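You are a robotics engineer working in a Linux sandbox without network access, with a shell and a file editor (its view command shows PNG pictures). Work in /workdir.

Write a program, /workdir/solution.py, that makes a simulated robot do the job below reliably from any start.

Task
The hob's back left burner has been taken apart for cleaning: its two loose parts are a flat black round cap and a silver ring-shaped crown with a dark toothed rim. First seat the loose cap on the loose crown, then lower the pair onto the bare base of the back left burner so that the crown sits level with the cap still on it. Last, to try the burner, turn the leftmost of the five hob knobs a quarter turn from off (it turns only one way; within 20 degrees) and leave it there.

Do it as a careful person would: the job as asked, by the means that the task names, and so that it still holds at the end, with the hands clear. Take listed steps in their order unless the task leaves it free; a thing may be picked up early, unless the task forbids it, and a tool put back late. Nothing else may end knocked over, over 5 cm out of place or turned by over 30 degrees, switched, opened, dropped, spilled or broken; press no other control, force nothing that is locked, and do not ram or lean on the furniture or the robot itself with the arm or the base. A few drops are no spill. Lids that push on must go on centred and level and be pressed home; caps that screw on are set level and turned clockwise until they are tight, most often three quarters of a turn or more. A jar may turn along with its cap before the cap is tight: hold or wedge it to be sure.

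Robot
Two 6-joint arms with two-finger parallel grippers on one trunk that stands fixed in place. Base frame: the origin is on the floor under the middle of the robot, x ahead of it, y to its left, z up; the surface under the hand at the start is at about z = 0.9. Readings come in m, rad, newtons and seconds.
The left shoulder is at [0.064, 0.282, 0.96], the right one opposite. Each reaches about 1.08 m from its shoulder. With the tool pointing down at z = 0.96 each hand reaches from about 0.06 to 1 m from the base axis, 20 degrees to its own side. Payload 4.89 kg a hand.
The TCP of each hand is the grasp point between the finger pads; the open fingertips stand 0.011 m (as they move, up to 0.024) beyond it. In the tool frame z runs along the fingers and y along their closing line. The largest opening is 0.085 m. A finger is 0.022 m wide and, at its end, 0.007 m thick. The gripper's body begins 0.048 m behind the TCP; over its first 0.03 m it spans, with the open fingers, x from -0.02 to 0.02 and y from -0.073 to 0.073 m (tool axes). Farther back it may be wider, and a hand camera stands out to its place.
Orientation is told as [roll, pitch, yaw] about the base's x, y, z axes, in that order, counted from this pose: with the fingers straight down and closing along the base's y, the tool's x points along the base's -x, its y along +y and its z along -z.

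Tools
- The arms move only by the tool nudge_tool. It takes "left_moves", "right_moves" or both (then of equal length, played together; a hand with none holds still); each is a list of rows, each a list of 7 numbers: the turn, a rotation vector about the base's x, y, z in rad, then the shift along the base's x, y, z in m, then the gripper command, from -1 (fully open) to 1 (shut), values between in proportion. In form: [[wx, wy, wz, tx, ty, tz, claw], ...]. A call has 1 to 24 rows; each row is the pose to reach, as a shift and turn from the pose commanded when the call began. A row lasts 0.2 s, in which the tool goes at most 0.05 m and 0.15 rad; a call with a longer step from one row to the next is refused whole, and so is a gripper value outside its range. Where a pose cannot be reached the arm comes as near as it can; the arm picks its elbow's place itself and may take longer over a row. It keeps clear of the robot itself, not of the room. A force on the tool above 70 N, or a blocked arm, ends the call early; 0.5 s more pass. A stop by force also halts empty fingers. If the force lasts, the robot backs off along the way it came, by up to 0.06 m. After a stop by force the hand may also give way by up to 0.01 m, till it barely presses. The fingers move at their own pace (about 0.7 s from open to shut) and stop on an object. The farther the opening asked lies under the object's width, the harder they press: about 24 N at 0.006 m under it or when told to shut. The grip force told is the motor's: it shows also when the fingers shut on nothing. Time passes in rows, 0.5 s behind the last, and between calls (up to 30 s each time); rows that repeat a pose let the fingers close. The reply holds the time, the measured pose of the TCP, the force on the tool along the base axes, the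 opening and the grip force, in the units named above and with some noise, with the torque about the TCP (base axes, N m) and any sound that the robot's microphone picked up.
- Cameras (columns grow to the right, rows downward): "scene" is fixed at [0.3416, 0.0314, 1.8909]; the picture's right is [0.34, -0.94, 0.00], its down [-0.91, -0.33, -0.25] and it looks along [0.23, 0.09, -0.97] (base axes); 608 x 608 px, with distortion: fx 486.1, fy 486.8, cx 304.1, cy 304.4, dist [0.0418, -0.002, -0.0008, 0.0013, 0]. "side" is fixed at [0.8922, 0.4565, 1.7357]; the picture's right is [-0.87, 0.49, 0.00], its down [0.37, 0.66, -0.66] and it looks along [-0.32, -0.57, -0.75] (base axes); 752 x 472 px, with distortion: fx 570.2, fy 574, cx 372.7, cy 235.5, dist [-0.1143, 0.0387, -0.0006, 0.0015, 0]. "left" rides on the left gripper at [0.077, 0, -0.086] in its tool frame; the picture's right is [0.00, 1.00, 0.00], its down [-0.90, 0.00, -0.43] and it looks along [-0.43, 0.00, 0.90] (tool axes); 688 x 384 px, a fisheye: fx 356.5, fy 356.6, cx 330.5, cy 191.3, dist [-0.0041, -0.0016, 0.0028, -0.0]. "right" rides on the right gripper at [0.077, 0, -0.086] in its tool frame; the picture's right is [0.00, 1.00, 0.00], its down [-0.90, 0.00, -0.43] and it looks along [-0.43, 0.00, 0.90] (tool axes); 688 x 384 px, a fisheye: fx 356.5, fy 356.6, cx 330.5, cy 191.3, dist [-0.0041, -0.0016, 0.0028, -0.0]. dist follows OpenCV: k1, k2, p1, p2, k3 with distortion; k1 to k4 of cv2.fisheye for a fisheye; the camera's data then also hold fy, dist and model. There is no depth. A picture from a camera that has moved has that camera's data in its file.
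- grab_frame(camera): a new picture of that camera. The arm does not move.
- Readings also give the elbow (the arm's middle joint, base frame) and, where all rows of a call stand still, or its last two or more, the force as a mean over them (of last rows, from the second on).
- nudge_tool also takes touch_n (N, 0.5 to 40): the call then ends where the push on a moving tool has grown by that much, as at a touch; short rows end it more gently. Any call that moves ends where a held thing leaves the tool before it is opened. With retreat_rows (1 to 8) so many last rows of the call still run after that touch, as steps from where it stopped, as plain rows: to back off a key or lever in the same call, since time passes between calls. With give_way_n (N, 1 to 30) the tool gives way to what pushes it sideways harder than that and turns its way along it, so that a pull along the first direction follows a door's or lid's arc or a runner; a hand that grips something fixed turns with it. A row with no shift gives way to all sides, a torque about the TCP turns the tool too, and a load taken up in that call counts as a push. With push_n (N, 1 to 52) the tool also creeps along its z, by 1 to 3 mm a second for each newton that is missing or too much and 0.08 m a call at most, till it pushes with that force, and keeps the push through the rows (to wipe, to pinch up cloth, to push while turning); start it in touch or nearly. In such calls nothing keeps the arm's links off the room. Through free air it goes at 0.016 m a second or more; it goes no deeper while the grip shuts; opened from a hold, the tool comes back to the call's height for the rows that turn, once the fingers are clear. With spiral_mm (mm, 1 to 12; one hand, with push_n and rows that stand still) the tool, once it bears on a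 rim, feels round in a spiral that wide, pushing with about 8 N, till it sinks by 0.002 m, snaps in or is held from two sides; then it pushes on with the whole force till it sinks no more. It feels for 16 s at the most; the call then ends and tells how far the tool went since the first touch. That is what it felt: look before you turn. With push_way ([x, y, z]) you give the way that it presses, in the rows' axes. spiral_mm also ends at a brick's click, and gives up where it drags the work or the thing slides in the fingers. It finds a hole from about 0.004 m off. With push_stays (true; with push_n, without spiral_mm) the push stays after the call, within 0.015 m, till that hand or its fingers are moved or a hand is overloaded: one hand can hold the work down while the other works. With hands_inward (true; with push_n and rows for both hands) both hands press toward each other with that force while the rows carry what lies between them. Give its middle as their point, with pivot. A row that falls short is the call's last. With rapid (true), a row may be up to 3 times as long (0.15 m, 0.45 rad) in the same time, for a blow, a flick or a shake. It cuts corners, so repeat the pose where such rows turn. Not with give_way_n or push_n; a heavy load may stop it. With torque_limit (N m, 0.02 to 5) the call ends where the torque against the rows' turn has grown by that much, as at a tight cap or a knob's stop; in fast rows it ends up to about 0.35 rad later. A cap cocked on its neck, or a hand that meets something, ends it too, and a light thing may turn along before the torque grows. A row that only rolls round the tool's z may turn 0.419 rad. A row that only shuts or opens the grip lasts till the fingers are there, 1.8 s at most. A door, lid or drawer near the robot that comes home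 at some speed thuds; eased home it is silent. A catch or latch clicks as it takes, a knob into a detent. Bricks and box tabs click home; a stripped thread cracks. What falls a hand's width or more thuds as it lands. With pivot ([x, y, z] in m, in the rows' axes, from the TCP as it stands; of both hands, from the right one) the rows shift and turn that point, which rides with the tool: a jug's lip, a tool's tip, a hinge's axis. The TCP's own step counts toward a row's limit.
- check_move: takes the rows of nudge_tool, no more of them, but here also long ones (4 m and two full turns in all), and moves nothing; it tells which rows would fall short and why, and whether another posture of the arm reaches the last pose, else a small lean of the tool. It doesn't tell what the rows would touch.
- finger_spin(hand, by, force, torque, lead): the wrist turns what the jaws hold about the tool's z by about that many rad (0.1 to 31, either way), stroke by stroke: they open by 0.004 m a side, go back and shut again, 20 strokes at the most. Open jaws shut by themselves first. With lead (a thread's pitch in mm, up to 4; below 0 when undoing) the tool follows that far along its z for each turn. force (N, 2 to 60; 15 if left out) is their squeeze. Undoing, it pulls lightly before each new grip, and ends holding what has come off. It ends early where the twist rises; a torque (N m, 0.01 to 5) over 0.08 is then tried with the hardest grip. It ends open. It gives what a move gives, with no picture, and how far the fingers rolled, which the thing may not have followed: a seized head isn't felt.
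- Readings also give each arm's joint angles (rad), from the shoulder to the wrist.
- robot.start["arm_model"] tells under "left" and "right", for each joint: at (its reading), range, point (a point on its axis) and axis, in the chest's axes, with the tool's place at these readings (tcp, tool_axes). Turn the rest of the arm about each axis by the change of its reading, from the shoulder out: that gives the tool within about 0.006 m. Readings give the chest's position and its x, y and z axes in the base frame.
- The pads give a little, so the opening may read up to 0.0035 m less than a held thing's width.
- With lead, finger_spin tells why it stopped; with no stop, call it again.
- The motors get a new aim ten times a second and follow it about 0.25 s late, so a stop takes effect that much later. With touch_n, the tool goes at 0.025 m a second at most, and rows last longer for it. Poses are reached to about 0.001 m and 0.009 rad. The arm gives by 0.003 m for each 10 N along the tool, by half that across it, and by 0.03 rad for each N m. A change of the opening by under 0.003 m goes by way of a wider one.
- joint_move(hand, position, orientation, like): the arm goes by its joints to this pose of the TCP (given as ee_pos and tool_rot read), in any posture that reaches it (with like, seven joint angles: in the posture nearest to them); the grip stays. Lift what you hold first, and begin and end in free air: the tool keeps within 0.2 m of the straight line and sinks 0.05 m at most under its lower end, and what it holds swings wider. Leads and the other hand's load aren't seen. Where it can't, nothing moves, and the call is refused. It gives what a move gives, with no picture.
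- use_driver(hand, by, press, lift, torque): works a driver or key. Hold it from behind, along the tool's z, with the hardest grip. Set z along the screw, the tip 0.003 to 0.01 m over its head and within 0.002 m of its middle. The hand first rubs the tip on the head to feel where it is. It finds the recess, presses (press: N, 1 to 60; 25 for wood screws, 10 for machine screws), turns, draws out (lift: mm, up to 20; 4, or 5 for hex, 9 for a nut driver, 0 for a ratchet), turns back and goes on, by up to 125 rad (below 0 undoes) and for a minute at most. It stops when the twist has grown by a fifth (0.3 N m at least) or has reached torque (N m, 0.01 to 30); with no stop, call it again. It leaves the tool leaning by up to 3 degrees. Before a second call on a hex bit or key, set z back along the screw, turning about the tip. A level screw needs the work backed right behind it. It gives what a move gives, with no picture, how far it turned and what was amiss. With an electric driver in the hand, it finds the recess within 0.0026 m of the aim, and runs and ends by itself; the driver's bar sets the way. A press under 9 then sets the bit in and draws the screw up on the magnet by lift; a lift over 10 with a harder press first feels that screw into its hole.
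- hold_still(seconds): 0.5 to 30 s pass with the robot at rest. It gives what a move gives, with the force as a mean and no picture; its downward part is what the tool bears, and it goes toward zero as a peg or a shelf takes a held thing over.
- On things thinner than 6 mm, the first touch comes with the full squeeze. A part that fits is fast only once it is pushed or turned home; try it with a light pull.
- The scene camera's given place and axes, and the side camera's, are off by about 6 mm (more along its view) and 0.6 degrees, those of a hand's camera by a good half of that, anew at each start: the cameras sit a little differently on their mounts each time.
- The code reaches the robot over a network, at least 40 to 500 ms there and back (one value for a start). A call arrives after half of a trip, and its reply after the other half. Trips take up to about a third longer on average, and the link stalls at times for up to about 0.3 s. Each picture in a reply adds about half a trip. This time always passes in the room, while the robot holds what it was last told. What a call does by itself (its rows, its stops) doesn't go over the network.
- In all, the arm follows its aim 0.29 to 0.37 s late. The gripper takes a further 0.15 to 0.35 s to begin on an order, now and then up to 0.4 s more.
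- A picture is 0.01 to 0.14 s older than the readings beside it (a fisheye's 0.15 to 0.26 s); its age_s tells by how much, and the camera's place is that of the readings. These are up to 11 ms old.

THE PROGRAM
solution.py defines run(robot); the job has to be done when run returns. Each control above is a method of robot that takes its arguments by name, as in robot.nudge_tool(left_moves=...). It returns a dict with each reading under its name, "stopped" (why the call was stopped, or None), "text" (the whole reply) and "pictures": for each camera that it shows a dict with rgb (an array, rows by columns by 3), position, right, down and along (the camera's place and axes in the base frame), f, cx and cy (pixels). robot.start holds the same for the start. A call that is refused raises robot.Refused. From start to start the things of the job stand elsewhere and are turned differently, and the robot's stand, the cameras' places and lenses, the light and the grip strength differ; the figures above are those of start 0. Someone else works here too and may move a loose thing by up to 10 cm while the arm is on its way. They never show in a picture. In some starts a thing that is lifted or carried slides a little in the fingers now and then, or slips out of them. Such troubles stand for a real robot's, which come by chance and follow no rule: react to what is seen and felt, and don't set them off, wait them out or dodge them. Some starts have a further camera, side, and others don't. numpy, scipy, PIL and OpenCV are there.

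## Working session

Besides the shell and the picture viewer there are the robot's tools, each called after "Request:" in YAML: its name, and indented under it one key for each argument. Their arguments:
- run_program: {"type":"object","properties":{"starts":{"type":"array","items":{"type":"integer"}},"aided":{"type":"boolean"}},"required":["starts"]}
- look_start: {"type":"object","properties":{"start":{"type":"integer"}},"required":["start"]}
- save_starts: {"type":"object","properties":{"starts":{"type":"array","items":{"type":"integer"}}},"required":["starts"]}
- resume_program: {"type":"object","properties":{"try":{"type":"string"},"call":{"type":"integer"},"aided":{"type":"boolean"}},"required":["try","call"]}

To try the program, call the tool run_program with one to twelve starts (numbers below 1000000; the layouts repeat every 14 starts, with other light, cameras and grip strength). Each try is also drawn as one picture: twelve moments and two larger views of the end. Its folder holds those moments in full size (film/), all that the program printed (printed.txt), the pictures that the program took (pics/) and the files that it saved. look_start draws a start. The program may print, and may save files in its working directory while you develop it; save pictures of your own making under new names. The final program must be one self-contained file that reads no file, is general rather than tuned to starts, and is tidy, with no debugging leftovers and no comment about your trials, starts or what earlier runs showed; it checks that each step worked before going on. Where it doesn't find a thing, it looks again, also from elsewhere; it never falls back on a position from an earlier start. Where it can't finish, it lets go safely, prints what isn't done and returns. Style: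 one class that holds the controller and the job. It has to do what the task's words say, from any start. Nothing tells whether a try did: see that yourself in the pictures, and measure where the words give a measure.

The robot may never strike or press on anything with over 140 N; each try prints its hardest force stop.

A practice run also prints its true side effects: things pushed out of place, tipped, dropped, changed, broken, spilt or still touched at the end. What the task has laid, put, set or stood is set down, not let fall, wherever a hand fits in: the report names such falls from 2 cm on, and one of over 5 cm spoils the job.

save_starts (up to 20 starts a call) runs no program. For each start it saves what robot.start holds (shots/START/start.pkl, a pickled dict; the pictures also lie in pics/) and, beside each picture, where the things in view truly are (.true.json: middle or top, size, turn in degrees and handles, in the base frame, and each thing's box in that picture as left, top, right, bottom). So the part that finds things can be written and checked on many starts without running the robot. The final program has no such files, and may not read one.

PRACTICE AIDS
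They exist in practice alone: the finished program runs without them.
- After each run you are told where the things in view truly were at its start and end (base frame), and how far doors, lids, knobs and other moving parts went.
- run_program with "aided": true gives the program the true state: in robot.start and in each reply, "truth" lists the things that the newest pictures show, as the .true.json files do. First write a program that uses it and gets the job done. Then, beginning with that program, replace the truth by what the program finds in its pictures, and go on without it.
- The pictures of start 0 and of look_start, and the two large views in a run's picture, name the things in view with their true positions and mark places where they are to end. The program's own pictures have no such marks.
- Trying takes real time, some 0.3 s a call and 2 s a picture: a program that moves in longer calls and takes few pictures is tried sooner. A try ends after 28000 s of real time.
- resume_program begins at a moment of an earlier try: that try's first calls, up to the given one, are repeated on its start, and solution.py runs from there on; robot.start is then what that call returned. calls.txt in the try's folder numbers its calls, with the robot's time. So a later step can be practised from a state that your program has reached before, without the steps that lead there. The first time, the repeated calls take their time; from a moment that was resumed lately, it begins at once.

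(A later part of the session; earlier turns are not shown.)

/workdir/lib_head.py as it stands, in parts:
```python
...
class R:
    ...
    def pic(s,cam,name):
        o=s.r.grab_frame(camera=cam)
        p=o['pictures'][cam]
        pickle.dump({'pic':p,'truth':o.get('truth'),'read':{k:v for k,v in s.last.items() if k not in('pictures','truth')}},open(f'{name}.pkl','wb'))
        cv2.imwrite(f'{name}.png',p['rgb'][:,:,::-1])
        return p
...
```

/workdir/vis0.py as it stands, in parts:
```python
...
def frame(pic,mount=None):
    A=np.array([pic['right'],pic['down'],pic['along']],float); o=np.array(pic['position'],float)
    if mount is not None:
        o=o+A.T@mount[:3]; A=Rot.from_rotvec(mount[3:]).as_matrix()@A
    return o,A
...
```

```bash
cd /workdir/runs/007_start0; grep ^X log.txt | cut -c3-130
```

```text
corr [ 1.3 -0.3  0. ] meas-cmd [-1.4  0.1 -1.5] meas-goal [-0.1 -0.2] [0.0, 0.0, 0.0]
corr [0.1 0.2 0. ] meas-cmd [-0.1  0.2 -0.6] meas-goal [1.3 0.1] [0.0, 0.0, 0.0]
corr [-1.3 -0.1  0. ] meas-cmd [-1.   0.7 -0.6] meas-goal [-0.9  0.5] [0.0, 0.0, 0.0]
dn [ 0.  0. -1.] meas-cmd [-1.   0.6  0.4] meas-goal [-0.9  0.4] [0.0, 0.0, 0.0]
dn [ 0.  0. -2.] meas-cmd [-0.  -0.2  0.3] meas-goal [ 0.1 -0.4] [0.0, 0.0, 0.0]
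dn [ 0.  0. -3.] meas-cmd [-0.1  0.1  0.7] meas-goal [ 0.  -0.1] [0.0, 0.0, 0.0]
dn [ 0.  0. -8.] meas-cmd [ 0.3 -0.8  0.7] meas-goal [ 0.4 -1. ] [0.0, 0.0, 0.0]
dn [ 0.  0. -8.] meas-cmd [ 0.1 -0.6 -0.2] meas-goal [ 0.2 -0.8] [0.0, 0.0, 0.0]
zero [0. 0. 0.] meas-cmd [ 0.2 -0.7 -0.1] meas-goal [ 0.3 -0.9] [0.0, 0.0, 0.0]
up [ 0.  0. 22.] meas-cmd [-0.1  0.1  0.7] meas-goal [ 0.  -0.1] [0.0, 0.0, 0.0]
corr [0.  0.1 0. ] meas-cmd [-0.1 -0.   0.5] meas-goal [ 0.  -0.1] [0.0, 0.0, 0.0]
corr [0.  0.1 0. ] meas-cmd [-0.1 -0.1  0.5] meas-goal [ 0.  -0.1] [0.0, 0.0, 0.0]
corr [0.  0.1 0. ] meas-cmd [-0.1 -0.2  0.5] meas-goal [ 0.  -0.1] [0.0, 0.0, 0.0]
dn [ 0.  0. -1.] meas-cmd [-0.   0.1  0.7] meas-goal [0.1 0.2] [0.0, 0.0, 0.0]
dn [ 0.  0. -2.] meas-cmd [-0.2  0.1  0.4] meas-goal [-0.1  0.2] [0.0, 0.0, 0.0]
dn [ 0.  0. -3.] meas-cmd [ 0.1 -0.1  0.3] meas-goal [0.2 0. ] [0.0, 0.0, 0.0]
dn [ 0.  0. -8.] meas-cmd [-1.1 -0.2  0.2] meas-goal [-1.  -0.1] [0.0, 0.0, 0.0]
dn [ 0.  0. -8.] meas-cmd [-1.  -0.   0.7] meas-goal [-0.9  0.1] [0.0, 0.0, 0.0]
zero [0. 0. 0.] meas-cmd [-1.  -0.   0.9] meas-goal [-0.9  0.1] [0.0, 0.0, 0.0]
up [ 0.  0. 22.] meas-cmd [-1.  -0.2  0.1] meas-goal [-0.9 -0.1] [0.0, 0.0, 0.0]
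corr [0.9 0.1 0. ] meas-cmd [-1.1  0.3 -0.1] meas-goal [-0.1  0.5] [0.0, 0.0, 0.0]
corr [ 0.1 -0.5  0. ] meas-cmd [-0.7 -0.1  0.1] meas-goal [ 0.4 -0.4] [0.0, 0.0, 0.0]
corr [-0.4  0.4  0. ] meas-cmd [-0.3 -0.5  0.1] meas-goal [ 0.4 -0.4] [0.0, 0.0, 0.0]
dn [ 0.  0. -1.] meas-cmd [ 0.6 -0.2 -0.2] meas-goal [ 1.3 -0.1] [0.0, 0.0, 0.0]
dn [ 0.  0. -2.] meas-cmd [ 0.7 -0.2 -0.1] meas-goal [ 1.4 -0.1] [0.0, 0.0, 0.0]
dn [ 0.  0. -3.] meas-cmd [-0.2 -0.7  0.2] meas-goal [ 0.5 -0.6] [0.0, 0.0, 0.0]
dn [ 0.  0. -8.] meas-cmd [-0.4 -0.4  0.4] meas-goal [ 0.3 -0.3] [0.0, 0.0, 0.0]
dn [ 0.  0. -8.] meas-cmd [ 0.4 -0.1 -0.8] meas-goal [1.1 0. ] [0.0, 0.0, 0.0]
zero [0. 0. 0.] meas-cmd [ 0.5 -0.2 -0.7] meas-goal [ 1.2 -0.1] [0.0, 0.0, 0.0]
up [ 0.  0. 22.] meas-cmd [ 0.4 -0.5  0.1] meas-goal [ 1.1 -0.4] [0.0, 0.0, 0.0]
corr [ 0.3 -1.1  0. ] meas-cmd [0.1 0.4 0.2] meas-goal [ 0.4 -0.7] [-0.002, -0.499, 0.002]
corr [-0.4  0.7  0. ] meas-cmd [-0.1  0.5  0.2] meas-goal [-0.2  0.1] [-0.002, -0.499, 0.002]
corr [ 0.2 -0.1  0. ] meas-cmd [-0.3  0.6  0.2] meas-goal [-0.2  0.1] [-0.002, -0.499, 0.002]
dn [ 0.  0. -1.] meas-cmd [ 0.1 -0.1 -0. ] meas-goal [ 0.2 -0.6] [-0.002, -0.499, 0.002]
dn [ 0.  0. -2.] meas-cmd [ 0.3 -0.4  0.5] meas-goal [ 0.4 -0.9] [-0.002, -0.499, 0.002]
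dn [ 0.  0. -3.] meas-cmd [ 0.1 -0.3  0.1] meas-goal [ 0.2 -0.8] [-0.002, -0.499, 0.002]
dn [ 0.  0. -8.] meas-cmd [ 0.2 -0.1 -0. ] meas-goal [ 0.3 -0.6] [-0.002, -0.499, 0.002]
dn [ 0.  0. -8.] meas-cmd [ 0.3 -0.2  0.1] meas-goal [ 0.4 -0.7] [-0.002, -0.499, 0.002]
zero [0. 0. 0.] meas-cmd [ 0.3 -0.2  0.4] meas-goal [ 0.4 -0.7] [-0.002, -0.499, 0.002]
up [ 0.  0. 22.] meas-cmd [-0.2  0.   0.1] meas-goal [-0.1 -0.5] [-0.002, -0.499, 0.002]
corr [0.1 0.5 0. ] meas-cmd [-0.2 -0.5 -0.1] meas-goal [ 0.  -0.5] [-0.002, -0.499, 0.002]
corr [0.  0.5 0. ] meas-cmd [0.5 0.2 0.8] meas-goal [0.7 0.7] [-0.002, -0.499, 0.002]
corr [-0.7 -0.7  0. ] meas-cmd [0.3 0.7 0.9] meas-goal [-0.2  0.5] [-0.002, -0.499, 0.002]
dn [ 0.  0. -1.] meas-cmd [ 0.6 -0.5  0.9] meas-goal [ 0.1 -0.7] [-0.002, -0.499, 0.002]
dn [ 0.  0. -2.] meas-cmd [-0.1 -0.9  1.1] meas-goal [-0.6 -1.1] [-0.002, -0.499, 0.002]
dn [ 0.  0. -3.] meas-cmd [-0.6 -0.8  0.5] meas-goal [-1.1 -1. ] [-0.002, -0.499, 0.002]
dn [ 0.  0. -8.] meas-cmd [-0.   0.5  0.1] meas-goal [-0.5  0.3] [-0.002, -0.499, 0.002]
dn [ 0.  0. -8.] meas-cmd [ 0.1  0.6 -0.3] meas-goal [-0.4  0.4] [-0.002, -0.499, 0.002]
zero [0. 0. 0.] meas-cmd [ 0.2  0.6 -0.1] meas-goal [-0.3  0.4] [-0.002, -0.499, 0.002]
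up [ 0.  0. 22.] meas-cmd [-0.8  0.4 -0.2] meas-goal [-1.3  0.2] [-0.002, -0.499, 0.002]
corr [ 1.3 -0.2  0. ] meas-cmd [-0.5 -0.1 -0.4] meas-goal [ 0.3 -0.5] [-0.002, -0.499, 0.002]
corr [-0.3  0.5  0. ] meas-cmd [-0.5  0.2 -0.2] meas-goal [0.  0.3] [-0.002, -0.499, 0.002]
corr [ 0.  -0.3  0. ] meas-cmd [-0.5  0.6 -0.2] meas-goal [0.  0.4] [-0.002, -0.499, 0.002]
dn [ 0.  0. -1.] meas-cmd [-0.5  0.6  0.8] meas-goal [0.  0.4] [-0.002, -0.499, 0.002]
dn [ 0.  0. -2.] meas-cmd [-0.4 -0.1 -0. ] meas-goal [ 0.1 -0.3] [-0.002, -0.499, 0.002]
dn [ 0.  0. -3.] meas-cmd [-0.  -0.7 -0. ] meas-goal [ 0.5 -0.9] [-0.002, -0.499, 0.002]
dn [ 0.  0. -8.] meas-cmd [ 0.2 -0.5  0.7] meas-goal [ 0.7 -0.7] [-0.002, -0.499, 0.002]
dn [ 0.  0. -8.] meas-cmd [-0.  -0.6  0.4] meas-goal [ 0.5 -0.8] [-0.002, -0.499, 0.002]
zero [0. 0. 0.] meas-cmd [ 0.1 -0.6  0.5] meas-goal [ 0.6 -0.8] [-0.002, -0.499, 0.002]
up [ 0.  0. 22.] meas-cmd [ 0.5 -0.5  0.1] meas-goal [ 1.  -0.7] [-0.002, -0.499, 0.002]
```

```bash
cd /workdir; cat > main.py <<'E'
"""Put the hob's back left burner together again and turn its knob a quarter turn.

The left hand does the work and measures with its own camera. All the parts are round, so each
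is found as a pattern of rings in a plan view and then measured by fitting circles to its edges.

A part's pose is [x, y, z, rx, ry]: the middle of its underside and its tilt (a rotation vector).
Lengths are in metres and angles in radians.
"""
import cv2
import numpy as np
from scipy.ndimage import gaussian_filter1d, map_coordinates, maximum_filter
from scipy.optimize import least_squares
from scipy.spatial.transform import Rotation

UP = np.array([0.0, 0.0, 1.0])
MAX_OPENING = 0.085
FINGER_HALF_WIDTH = 0.011
TOUCH_N = 4.0

CAP_RISE = 0.0133       # the seated cap's underside over the crown's
BASE_RISE = 0.017       # the burner base's top over the worktop
KNOB_TOP = 0.031        # the top of a knob's bar over the worktop

# A shape is a list of outlines. An outline is (sign, circles): the hull of its circles, darker
# inside than outside for sign 1. A circle is (which pose it belongs to, radius, height).
CAP = [(1, [(0, 0.0374, 0.0031), (0, 0.0374, 0.0065)])]
CROWN = [(1, [(0, 0.0387, 0.0148)]), (1, [(0, 0.0157, 0.0092)])]
PAIR = [(1, [(0, 0.0387, 0.0148), (0, 0.0374, 0.0065 + CAP_RISE)])]
CAP_OVER_CROWN = [(1, [(0, 0.0387, 0.0148), (1, 0.0374, 0.0031), (1, 0.0374, 0.0065)])]
BASE = [(-1, [(0, 0.0147, 0.0), (0, 0.0147, 0.0047)])]
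KNOB = [(1, [(0, 0.0153, 0.0087), (0, 0.0153, 0.0149)])]

# Ring patterns: (height over the worktop, pairs of a darker and a lighter radius).
RINGS = {
    "cap": (0.007, [(0.033, 0.043)]),
    "crown": (0.013, [(0.034, 0.044), (0.034, 0.021)]),
    "base": (0.019, [(0.026, 0.008), (0.026, 0.050)]),
    "knob": (0.015, [(0.011, 0.024)]),
}

# How far a fit may be expected to move each of a pose's five numbers.
FREE = np.array([0.02, 0.02, 0.02, 0.3, 0.3])
LEVEL = np.array([0.02, 0.02, 0.02, 1e-5, 1e-5])
RESTING = np.array([0.02, 0.02, 1e-6, 1e-5, 1e-5])
# The same for the hand camera's error: its shift, its turn, and the edges' bias in pixels.
LENS_SPREAD = np.array([0.004, 0.004, 0.004, 0.007, 0.007, 0.007, 0.3])
NO_ERROR = np.zeros(7)


# ---------------------------------------------------------------- geometry

def attitude(heading, lean=0.0):
    """The hand's turn from straight down; with a lean its fingers point forward."""
    return Rotation.from_euler("xyz", [0.0, -lean, heading])


def ahead(heading):
    return np.array([np.cos(heading), np.sin(heading), 0.0])


def wrapped(angle):
    return (angle + np.pi) % (2 * np.pi) - np.pi


def level_pose(x, y, z):
    return np.array([x, y, z, 0.0, 0.0])


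def tilt_of(pose):
    return Rotation.from_rotvec([pose[3], pose[4], 0.0])


def pose_from(point, normal):
    angle = np.arccos(np.clip(normal[2], -1, 1))
    return np.r_[point, np.array([-normal[1], normal[0]]) / np.sinc(angle / np.pi)]


def apart(a, b):
    return float(np.hypot(a[0] - b[0], a[1] - b[1]))


def finger_reach(opening):
    """How far the fingertips stand beyond the TCP: they swing out on links as they shut."""
    return np.sqrt(0.0571 ** 2 - (opening / 2 - 0.0049) ** 2) - 0.032


def rests_on(part, seat):
    """Whether a part lies as it does when it has sunk into a seat of that pose."""
    return (apart(part, seat) < 0.0025 and abs(part[2] - seat[2]) < 0.0014
            and np.linalg.norm(part[3:] - seat[3:]) < 0.04)


def cap_seat(crown):
    return np.r_[crown[:3] + tilt_of(crown).apply(CAP_RISE * UP), crown[3:]]


# ---------------------------------------------------------------- cameras

def camera_pose(view, lens):
    """A camera's place and axes (as rows), corrected for how it sits on its mount."""
    axes = np.array([view["right"], view["down"], view["along"]], float)
    eye = np.array(view["position"], float)
    if "tcp" not in view:
        return eye, axes
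    return eye + lens[:3] @ axes, Rotation.from_rotvec(lens[3:6]).as_matrix() @ axes


def project(view, lens, points):
    eye, axes = camera_pose(view, lens)
    x, y, z = np.moveaxis((points - eye) @ axes.T, -1, 0)
    k = np.r_[view.get("dist", []), np.zeros(5)]
    if view.get("model") == "fisheye":
        r = np.hypot(x, y) + 1e-12
        t = np.arctan2(r, z)
        scale = t * np.polyval([k[3], k[2], k[1], k[0], 1], t * t) / r
        u, v = x * scale, y * scale
    else:
        x, y = x / np.maximum(z, 1e-3), y / np.maximum(z, 1e-3)
        r2 = x * x + y * y
        scale = np.polyval([k[4], k[1], k[0], 1], np.minimum(r2, 1.5))
        u = x * scale + 2 * k[2] * x * y + k[3] * (r2 + 2 * x * x)
        v = y * scale + 2 * k[3] * x * y + k[2] * (r2 + 2 * y * y)
    return np.stack([view["cx"] + view["f"] * u, view["cy"] + view.get("fy", view["f"]) * v], -1)


def fisheye_rays(view, pixels):
    """Unit rays, in the camera's axes, through pixels of a hand camera."""
    xy = (pixels - [view["cx"], view["cy"]]) / [view["f"], view["fy"]]
    r = np.linalg.norm(xy, axis=1) + 1e-12
    t = r
    for _ in range(5):
        t = r / np.polyval([*view["dist"][3::-1], 1], t * t)
    return np.c_[xy * (np.sin(t) / r)[:, None], np.cos(t)]


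def in_sight(view, lens, points):
    """Which points lie in the picture and not behind the camera's own fingers."""
    pixels = project(view, lens, points)
    rows, columns = view["gray"].shape
    seen = np.all((pixels > 4) & (pixels < [columns - 5, rows - 5]), -1)
    if "tcp" not in view:
        return seen
    to_hand = view["turn"].as_matrix()
    eye = (camera_pose(view, lens)[0] - view["tcp"]) @ to_hand
    ray = (points - view["tcp"]) @ to_hand - eye
    forward = np.maximum(ray[..., 0], 1e-6)
    for x in (-FINGER_HALF_WIDTH - 0.002, 0.0, FINGER_HALF_WIDTH + 0.002):
        share = (x - eye[0]) / forward
        y, z = eye[1] + share * ray[..., 1], eye[2] + share * ray[..., 2]
        seen &= ~((share < 1.15) & (abs(y) > view["opening"] / 2 - 0.003)
                  & (z > -finger_reach(view["opening"]) - 0.003))
    return seen


def brightness(view, pixels):
    return map_coordinates(view["gray"], [pixels[..., 1], pixels[..., 0]], order=1, mode="nearest")


# ---------------------------------------------------------------- finding and measuring

def ring_peaks(view, lens, kind, worktop, middle, reach, cell=0.002):
    """The places within reach of middle that look like that kind of thing: (score, x, y), best first."""
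    height, pairs = RINGS[kind]
    margin = int(max(map(max, pairs)) / cell) + 1
    size = 2 * int(reach / cell) + 1
    steps = (np.arange(size + 2 * margin) - size // 2 - margin) * cell
    x, y = np.meshgrid(middle[0] + steps, middle[1] + steps, indexing="ij")
    points = np.stack([x, y, np.full_like(x, worktop + height)], -1)
    plan = cv2.GaussianBlur(np.log(brightness(view, project(view, lens, points))), (0, 0), 0.7)
    plan[~in_sight(view, lens, points)] = np.nan

    def ring(radius):
        angles = np.arange(24) * np.pi / 12
        corners = margin + np.rint(radius / cell * np.c_[np.cos(angles), np.sin(angles)]).astype(int)
        return np.array([plan[i:i + size, j:j + size] for i, j in corners])

    def contrast(dark, light):
        return np.nan_to_num(np.clip(ring(light) - ring(dark), -0.5, 0.5)).mean(0) / 0.5

    score = np.min([contrast(*pair) for pair in pairs], 0)
    if kind == "cap":
        rim = ring(0.030)
        for radius in (0.006, 0.020):
            score -= np.nan_to_num(np.minimum(abs(ring(radius) - rim), 0.8), nan=0.3).mean(0) / 2
    smooth = cv2.GaussianBlur(score, (0, 0), 1.2)
    peaks = np.argwhere((smooth == maximum_filter(smooth, int(0.03 / cell))) & (score > 0.3))
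    found = [(score[i, j], x[margin + i, margin + j], y[margin + i, margin + j]) for i, j in peaks]
    return sorted(found, reverse=True)


def knob_row(peaks):
    """Five evenly spaced knobs among the peaks, leftmost first, or None."""
    if len(peaks) < 5:
        return None
    scores, places = np.array(peaks)[:40, 0], np.array(peaks)[:40, 1:]
    best, best_score = None, 0.0
    for first in places:
        for last in places:
            step = (last - first) / 4
            if not 0.05 < np.linalg.norm(step) < 0.085 or -step[1] < abs(step[0]):
                continue
            gaps = np.linalg.norm(first + np.arange(5)[:, None, None] * step - places, axis=2)
            nearest = gaps.argmin(1)
            score = scores[nearest].sum() + 2 * scores[nearest].min()
            if gaps.min(1).max() < 0.008 and score > best_score:
                best, best_score = places[nearest], score
    return best if best_score > 3.5 else None


def outline_points(view, lens, poses, circles, count):
    """Where an outline should show: pixel, outward normal, pixels per metre, circle, 3-D point.

    poses may have leading axes, to work out many guesses at once.
    """
    angles = np.arange(count) * 2 * np.pi / count
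    spokes = np.c_[np.cos(angles), np.sin(angles), np.zeros(count)]
    layers = []
    for part, radius, height in circles:
        pose = poses[..., part, :]
        flat = pose.reshape(-1, 5)
        axes = Rotation.from_rotvec(np.c_[flat[:, 3:], np.zeros(len(flat))]).as_matrix()
        axes = axes.reshape(*pose.shape[:-1], 3, 3).swapaxes(-1, -2)
        point = pose[..., None, :3] + (radius * spokes + height * UP) @ axes
        pixel = project(view, lens, point)
        tangent = np.roll(pixel, 1, -2) - np.roll(pixel, -1, -2)
        normal = tangent[..., ::-1] * [1, -1] / np.linalg.norm(tangent, axis=-1, keepdims=True)
        scale = ((project(view, lens, point + 1e-4 * spokes @ axes) - pixel) * normal).sum(-1, keepdims=True) / 1e-4
        layers.append(np.concatenate([pixel, normal * np.sign(scale), abs(scale), point], -1))
    layers = np.array(layers)
    outermost = (layers[..., :2] * layers[0, ..., 2:4]).sum(-1).argmax(0)
    hull = np.take_along_axis(layers, outermost[None, ..., None], 0)[0]
    return hull[..., :2], hull[..., 2:4], hull[..., 4], outermost, hull[..., 5:]


def best_guess(views, lens, shape, guesses, width=4.0):
    """Of many poses, the one whose outlines have the most contrast across them."""
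    score = np.zeros(len(guesses))
    for view in views:
        for sign, circles in shape:
            pixel, normal, _, _, point = outline_points(view, lens, guesses[:, None], circles, 32)
            step = np.log(brightness(view, pixel + width * normal) / brightness(view, pixel - width * normal))
            score += (np.clip(sign * step, -0.6, 0.6) * in_sight(view, lens, point)).mean(-1)
    return guesses[score.argmax()]


def trace_edge(view, lens, poses, outline, span):
    """The edge nearest to an outline, searched span pixels to each side."""
    sign, circles = outline
    pixel, normal, scale, circle, point = outline_points(view, lens, poses, circles, 90)
    offsets = np.arange(-span - 2, span + 2.1, 0.25)
    lines = pixel[:, None] + offsets[:, None] * normal[:, None]
    along = normal[:, None, ::-1] * [1, -1]
    profile = np.mean([brightness(view, lines + k * along) for k in (-1, 0, 1)], 0)
    slope = sign * gaussian_filter1d(profile, 2.5, order=1)
    strength = slope / gaussian_filter1d(profile, 6)
    crest = slope == maximum_filter(slope, (1, 3))
    index = (strength * crest)[:, 8:-8].argmax(1) + 8
    row = np.arange(len(index))
    before, at, after = (slope[row, index + k] for k in (-1, 0, 1))
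    offset = offsets[index] + 0.25 * np.clip(0.5 * (before - after) / (before - 2 * at + after - 1e-12), -1, 1)
    expected = in_sight(view, lens, point)
    keep = expected & crest[row, index] & (strength[row, index] > 0.015)
    return {"view": view, "sign": sign, "expected": expected.sum(), "scale": scale[keep],
            "circle": np.array(circles)[circle[keep]],
            "rays": fisheye_rays(view, (pixel + offset[:, None] * normal)[keep])}


def edge_errors(edge, lens, poses):
    """How far, in pixels, each traced point lies outside its circle."""
    eye, axes = camera_pose(edge["view"], lens)
    part, radius, height = edge["circle"].T
    part = part.astype(int)
    normal = Rotation.from_rotvec(np.c_[poses[:, 3:], np.zeros(len(poses))]).apply(UP)[part]
    centre = poses[part, :3] + height[:, None] * normal - eye
    rays = edge["rays"] @ axes
    hit = rays * ((centre * normal).sum(1) / (rays * normal).sum(1))[:, None]
    return (np.linalg.norm(hit - centre, axis=1) - radius) * edge["scale"] - edge["sign"] * lens[6]


def fit_shape(views, lens, shape, poses, spread, spans=(10, 5, 2.5), calibrate=False):
    """Fit a shape to the edges in some views.

    Returns its pose (or poses), the camera's error, and the share of the outline that was found
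    in place in the worst view.
    """
    first = np.array(poses, float)
    spread = np.r_[np.broadcast_to(spread, first.shape).ravel(), LENS_SPREAD if calibrate else []]

    def unpack(x):
        change = x * spread
        return ((first.ravel() + change[:first.size]).reshape(-1, 5),
                lens + change[first.size:] if calibrate else lens)

    x = np.zeros(len(spread))
    for span in spans:
        now, error = unpack(x)
        edges = [trace_edge(view, error, now, outline, span) for view in views for outline in shape]
        width = max(0.5, span / 5)

        def residuals(x):
            now, error = unpack(x)
            gaps = np.concatenate([edge_errors(edge, error, now) for edge in edges]) / width
            return np.r_[np.sign(gaps) * np.sqrt(np.log1p(gaps ** 2)), x]

        x = least_squares(residuals, x, max_nfev=25, ftol=1e-5).x
    now, error = unpack(x)
    shares = [(abs(edge_errors(edge, error, now)) < 1.2).sum() / max(edge["expected"], 45) for edge in edges]
    return now.reshape(first.shape), error, float(np.reshape(shares, (len(views), -1)).mean(1).min())


def pointer_direction(view, lens, knob):
    """The heading of the white line on a knob's bar, or None."""
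    angles = np.radians(np.arange(0, 360, 2))
    radii = np.linspace(0.005, 0.011, 7)
    spokes = np.c_[np.cos(angles), np.sin(angles), 0 * angles]
    points = knob[:3] + KNOB_TOP * UP + spokes[:, None] * radii[:, None]
    light = np.percentile(brightness(view, project(view, lens, points)), 25, axis=1)
    if light.max() < 2 * np.median(light):
        return None
    near_peak = abs(wrapped(angles - angles[light.argmax()])) < 0.5
    direction = (np.maximum(light - 0.6 * light.max(), 0) * near_peak) @ spokes
    return np.arctan2(direction[1], direction[0])
E
cat > dev.py <<'E'
import pickle, numpy as np, cv2, glob
from main import *
def mkview(pic,read=None):
    v=dict(pic); v['gray']=pic['rgb'].astype(np.float32).mean(2)/255+0.02
    if read is not None:
        v['tcp']=np.array(read['left_ee_pos']); v['turn']=Rotation.from_euler('xyz',read['left_tool_rot']); v['opening']=read['left_opening']
    return v
def load(p):
    d=pickle.load(open(p,'rb')); t=d['truth']
    if isinstance(t,list): t={a['name']:a for a in t}
    return mkview(d['pic'],None if 'scene' in p.split('/')[-1] else d['read']),t
np.set_printoptions(precision=2,suppress=True,linewidth=170)
E
cat > t1.py <<'E'
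from dev import *
import time
for s in [0,5,10,11,13]:
    L=lambda n: load(f'runs/005_start{s}/{n}.pkl')
    print('==',s)
    for n,kinds in [('overA',['cap','crown']),('overB',['knob','cap','crown']),('overC',['base','cap']),('scene',['knob','base','cap'])]:
        v,t=L(n); K=np.array(t['back left burner knob']['centre'])
        tru={'cap':t['medium burner cap']['centre'],'crown':t['medium burner crown']['centre'],'knob':K,'base':K+[.335,.079,0]}
        for k in kinds:
            t0=time.time(); p=ring_peaks(v,NO_ERROR,k,0.9,[0.6,0],0.45)
            if k=='knob':
                row=knob_row(p); print(n,k,None if row is None else (row[0]-K[:2])*1e3,np.array(p)[:9,0])
            else: print(n,k,[(round(float(a),2),round(apart((x,y),tru[k])*1e3)) for a,x,y in p[:4]],round(time.time()-t0,2))
E
python3 t1.py
```

```text
== 0
overA cap [(0.86, 2), (0.54, 254), (0.53, 159)] 0.54
overA crown [(1.0, 2), (0.44, 298), (0.36, 416), (0.33, 368)] 0.32
overB knob [-1. -3.] [1.   1.   0.97 0.97 0.95 0.94 0.92 0.9  0.9 ]
overB cap [(0.86, 4), (0.46, 456), (0.42, 253), (0.33, 353)] 0.39
overB crown [(0.73, 2), (0.62, 297), (0.39, 336), (0.33, 276)] 0.27
overC base [(1.0, 3), (0.66, 160), (0.54, 191), (0.47, 250)] 0.26
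overC cap [(0.76, 245), (0.47, 454)] 0.38
scene knob [1. 3.] [1.   0.99 0.95 0.91 0.91 0.9  0.89 0.88 0.87]
scene base [(1.0, 8), (1.0, 462), (0.81, 350), (0.67, 258)] 0.25
scene cap [(0.54, 458), (0.49, 413), (0.47, 249), (0.45, 163)] 0.33
== 5
overA cap [(0.87, 5), (0.42, 223), (0.42, 289), (0.34, 306)] 0.37
overA crown [(0.88, 6), (0.35, 299), (0.32, 332)] 0.29
overB knob [ 7. -1.] [1.   1.   0.99 0.96 0.96 0.94 0.93 0.93 0.84]
overB cap [(0.88, 5)] 0.37
overB crown [(0.76, 6), (0.57, 300), (0.5, 409), (0.45, 604)] 0.29
overC base [(1.0, 10), (0.62, 303), (0.52, 426), (0.5, 254)] 0.28
overC cap [(0.65, 278), (0.46, 480), (0.37, 292), (0.3, 426)] 0.41
scene knob [11.  3.] [1.   0.94 0.93 0.91 0.91 0.89 0.88 0.86 0.86]
scene base [(1.0, 9), (1.0, 454), (0.79, 344), (0.7, 250)] 0.26
scene cap [(0.9, 11), (0.53, 471), (0.5, 221), (0.47, 363)] 0.36
== 10
overA cap [(0.91, 2), (0.57, 344), (0.51, 232)] 0.47
overA crown [(1.0, 6), (0.48, 363), (0.37, 419), (0.35, 421)] 0.37
overB knob [ 1. -5.] [1.   1.   0.98 0.93 0.92 0.9  0.9  0.88 0.87]
overB cap [(0.64, 343), (0.46, 542)] 0.49
overB crown [(0.84, 7), (0.63, 302), (0.37, 346), (0.35, 337)] 0.33
overC base [(1.0, 3), (0.62, 158), (0.51, 246), (0.48, 309)] 0.3
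overC cap [(0.58, 337), (0.49, 539)] 0.43
scene knob [-5. -3.] [1.   0.96 0.96 0.89 0.87 0.87 0.86 0.86 0.86]
scene base [(1.0, 6), (1.0, 464), (0.76, 257), (0.75, 351)] 0.28
scene cap [(0.9, 2), (0.54, 527), (0.47, 397), (0.44, 329)] 0.42
== 11
overA cap [(0.92, 4), (0.53, 239), (0.47, 374)] 0.4
overA crown [(1.0, 4), (0.37, 361), (0.37, 295), (0.31, 345)] 0.29
overB knob [ 3. -1.] [1.   1.   1.   0.98 0.97 0.94 0.94 0.89 0.87]
overB cap [(0.45, 9), (0.37, 437), (0.36, 241), (0.34, 405)] 0.38
overB crown [(0.89, 6), (0.55, 298), (0.43, 276), (0.35, 334)] 0.29
overC base [(1.0, 4), (0.6, 301), (0.56, 251), (0.56, 369)] 0.3
overC cap [(0.62, 367), (0.47, 569), (0.41, 410)] 0.37
scene knob [5. 7.] [0.96 0.93 0.93 0.91 0.9  0.9  0.89 0.88 0.86]
scene base [(1.0, 15), (0.99, 449), (0.74, 338), (0.68, 243)] 0.25
scene cap [(0.73, 6), (0.53, 569), (0.48, 437), (0.45, 366)] 0.35
== 13
overA cap [(0.92, 2), (0.59, 387), (0.54, 215)] 0.43
overA crown [(1.0, 4), (0.38, 420), (0.3, 340)] 0.27
overB knob [1. 1.] [1.   0.99 0.97 0.95 0.94 0.94 0.91 0.89 0.89]
overB cap [(0.62, 384), (0.45, 589)] 0.34
overB crown [(0.81, 3), (0.62, 298), (0.41, 335), (0.37, 342)] 0.27
overC base [(1.0, 4), (0.6, 157), (0.49, 310), (0.48, 365)] 0.24
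overC cap [(0.67, 376), (0.47, 586)] 0.39
scene knob [ 3. -3.] [0.98 0.97 0.96 0.92 0.91 0.89 0.85 0.85 0.85]
scene base [(1.0, 4), (1.0, 463), (0.72, 253), (0.7, 388)] 0.26
scene cap [(0.89, 4), (0.51, 580), (0.45, 481), (0.45, 373)] 0.38
```

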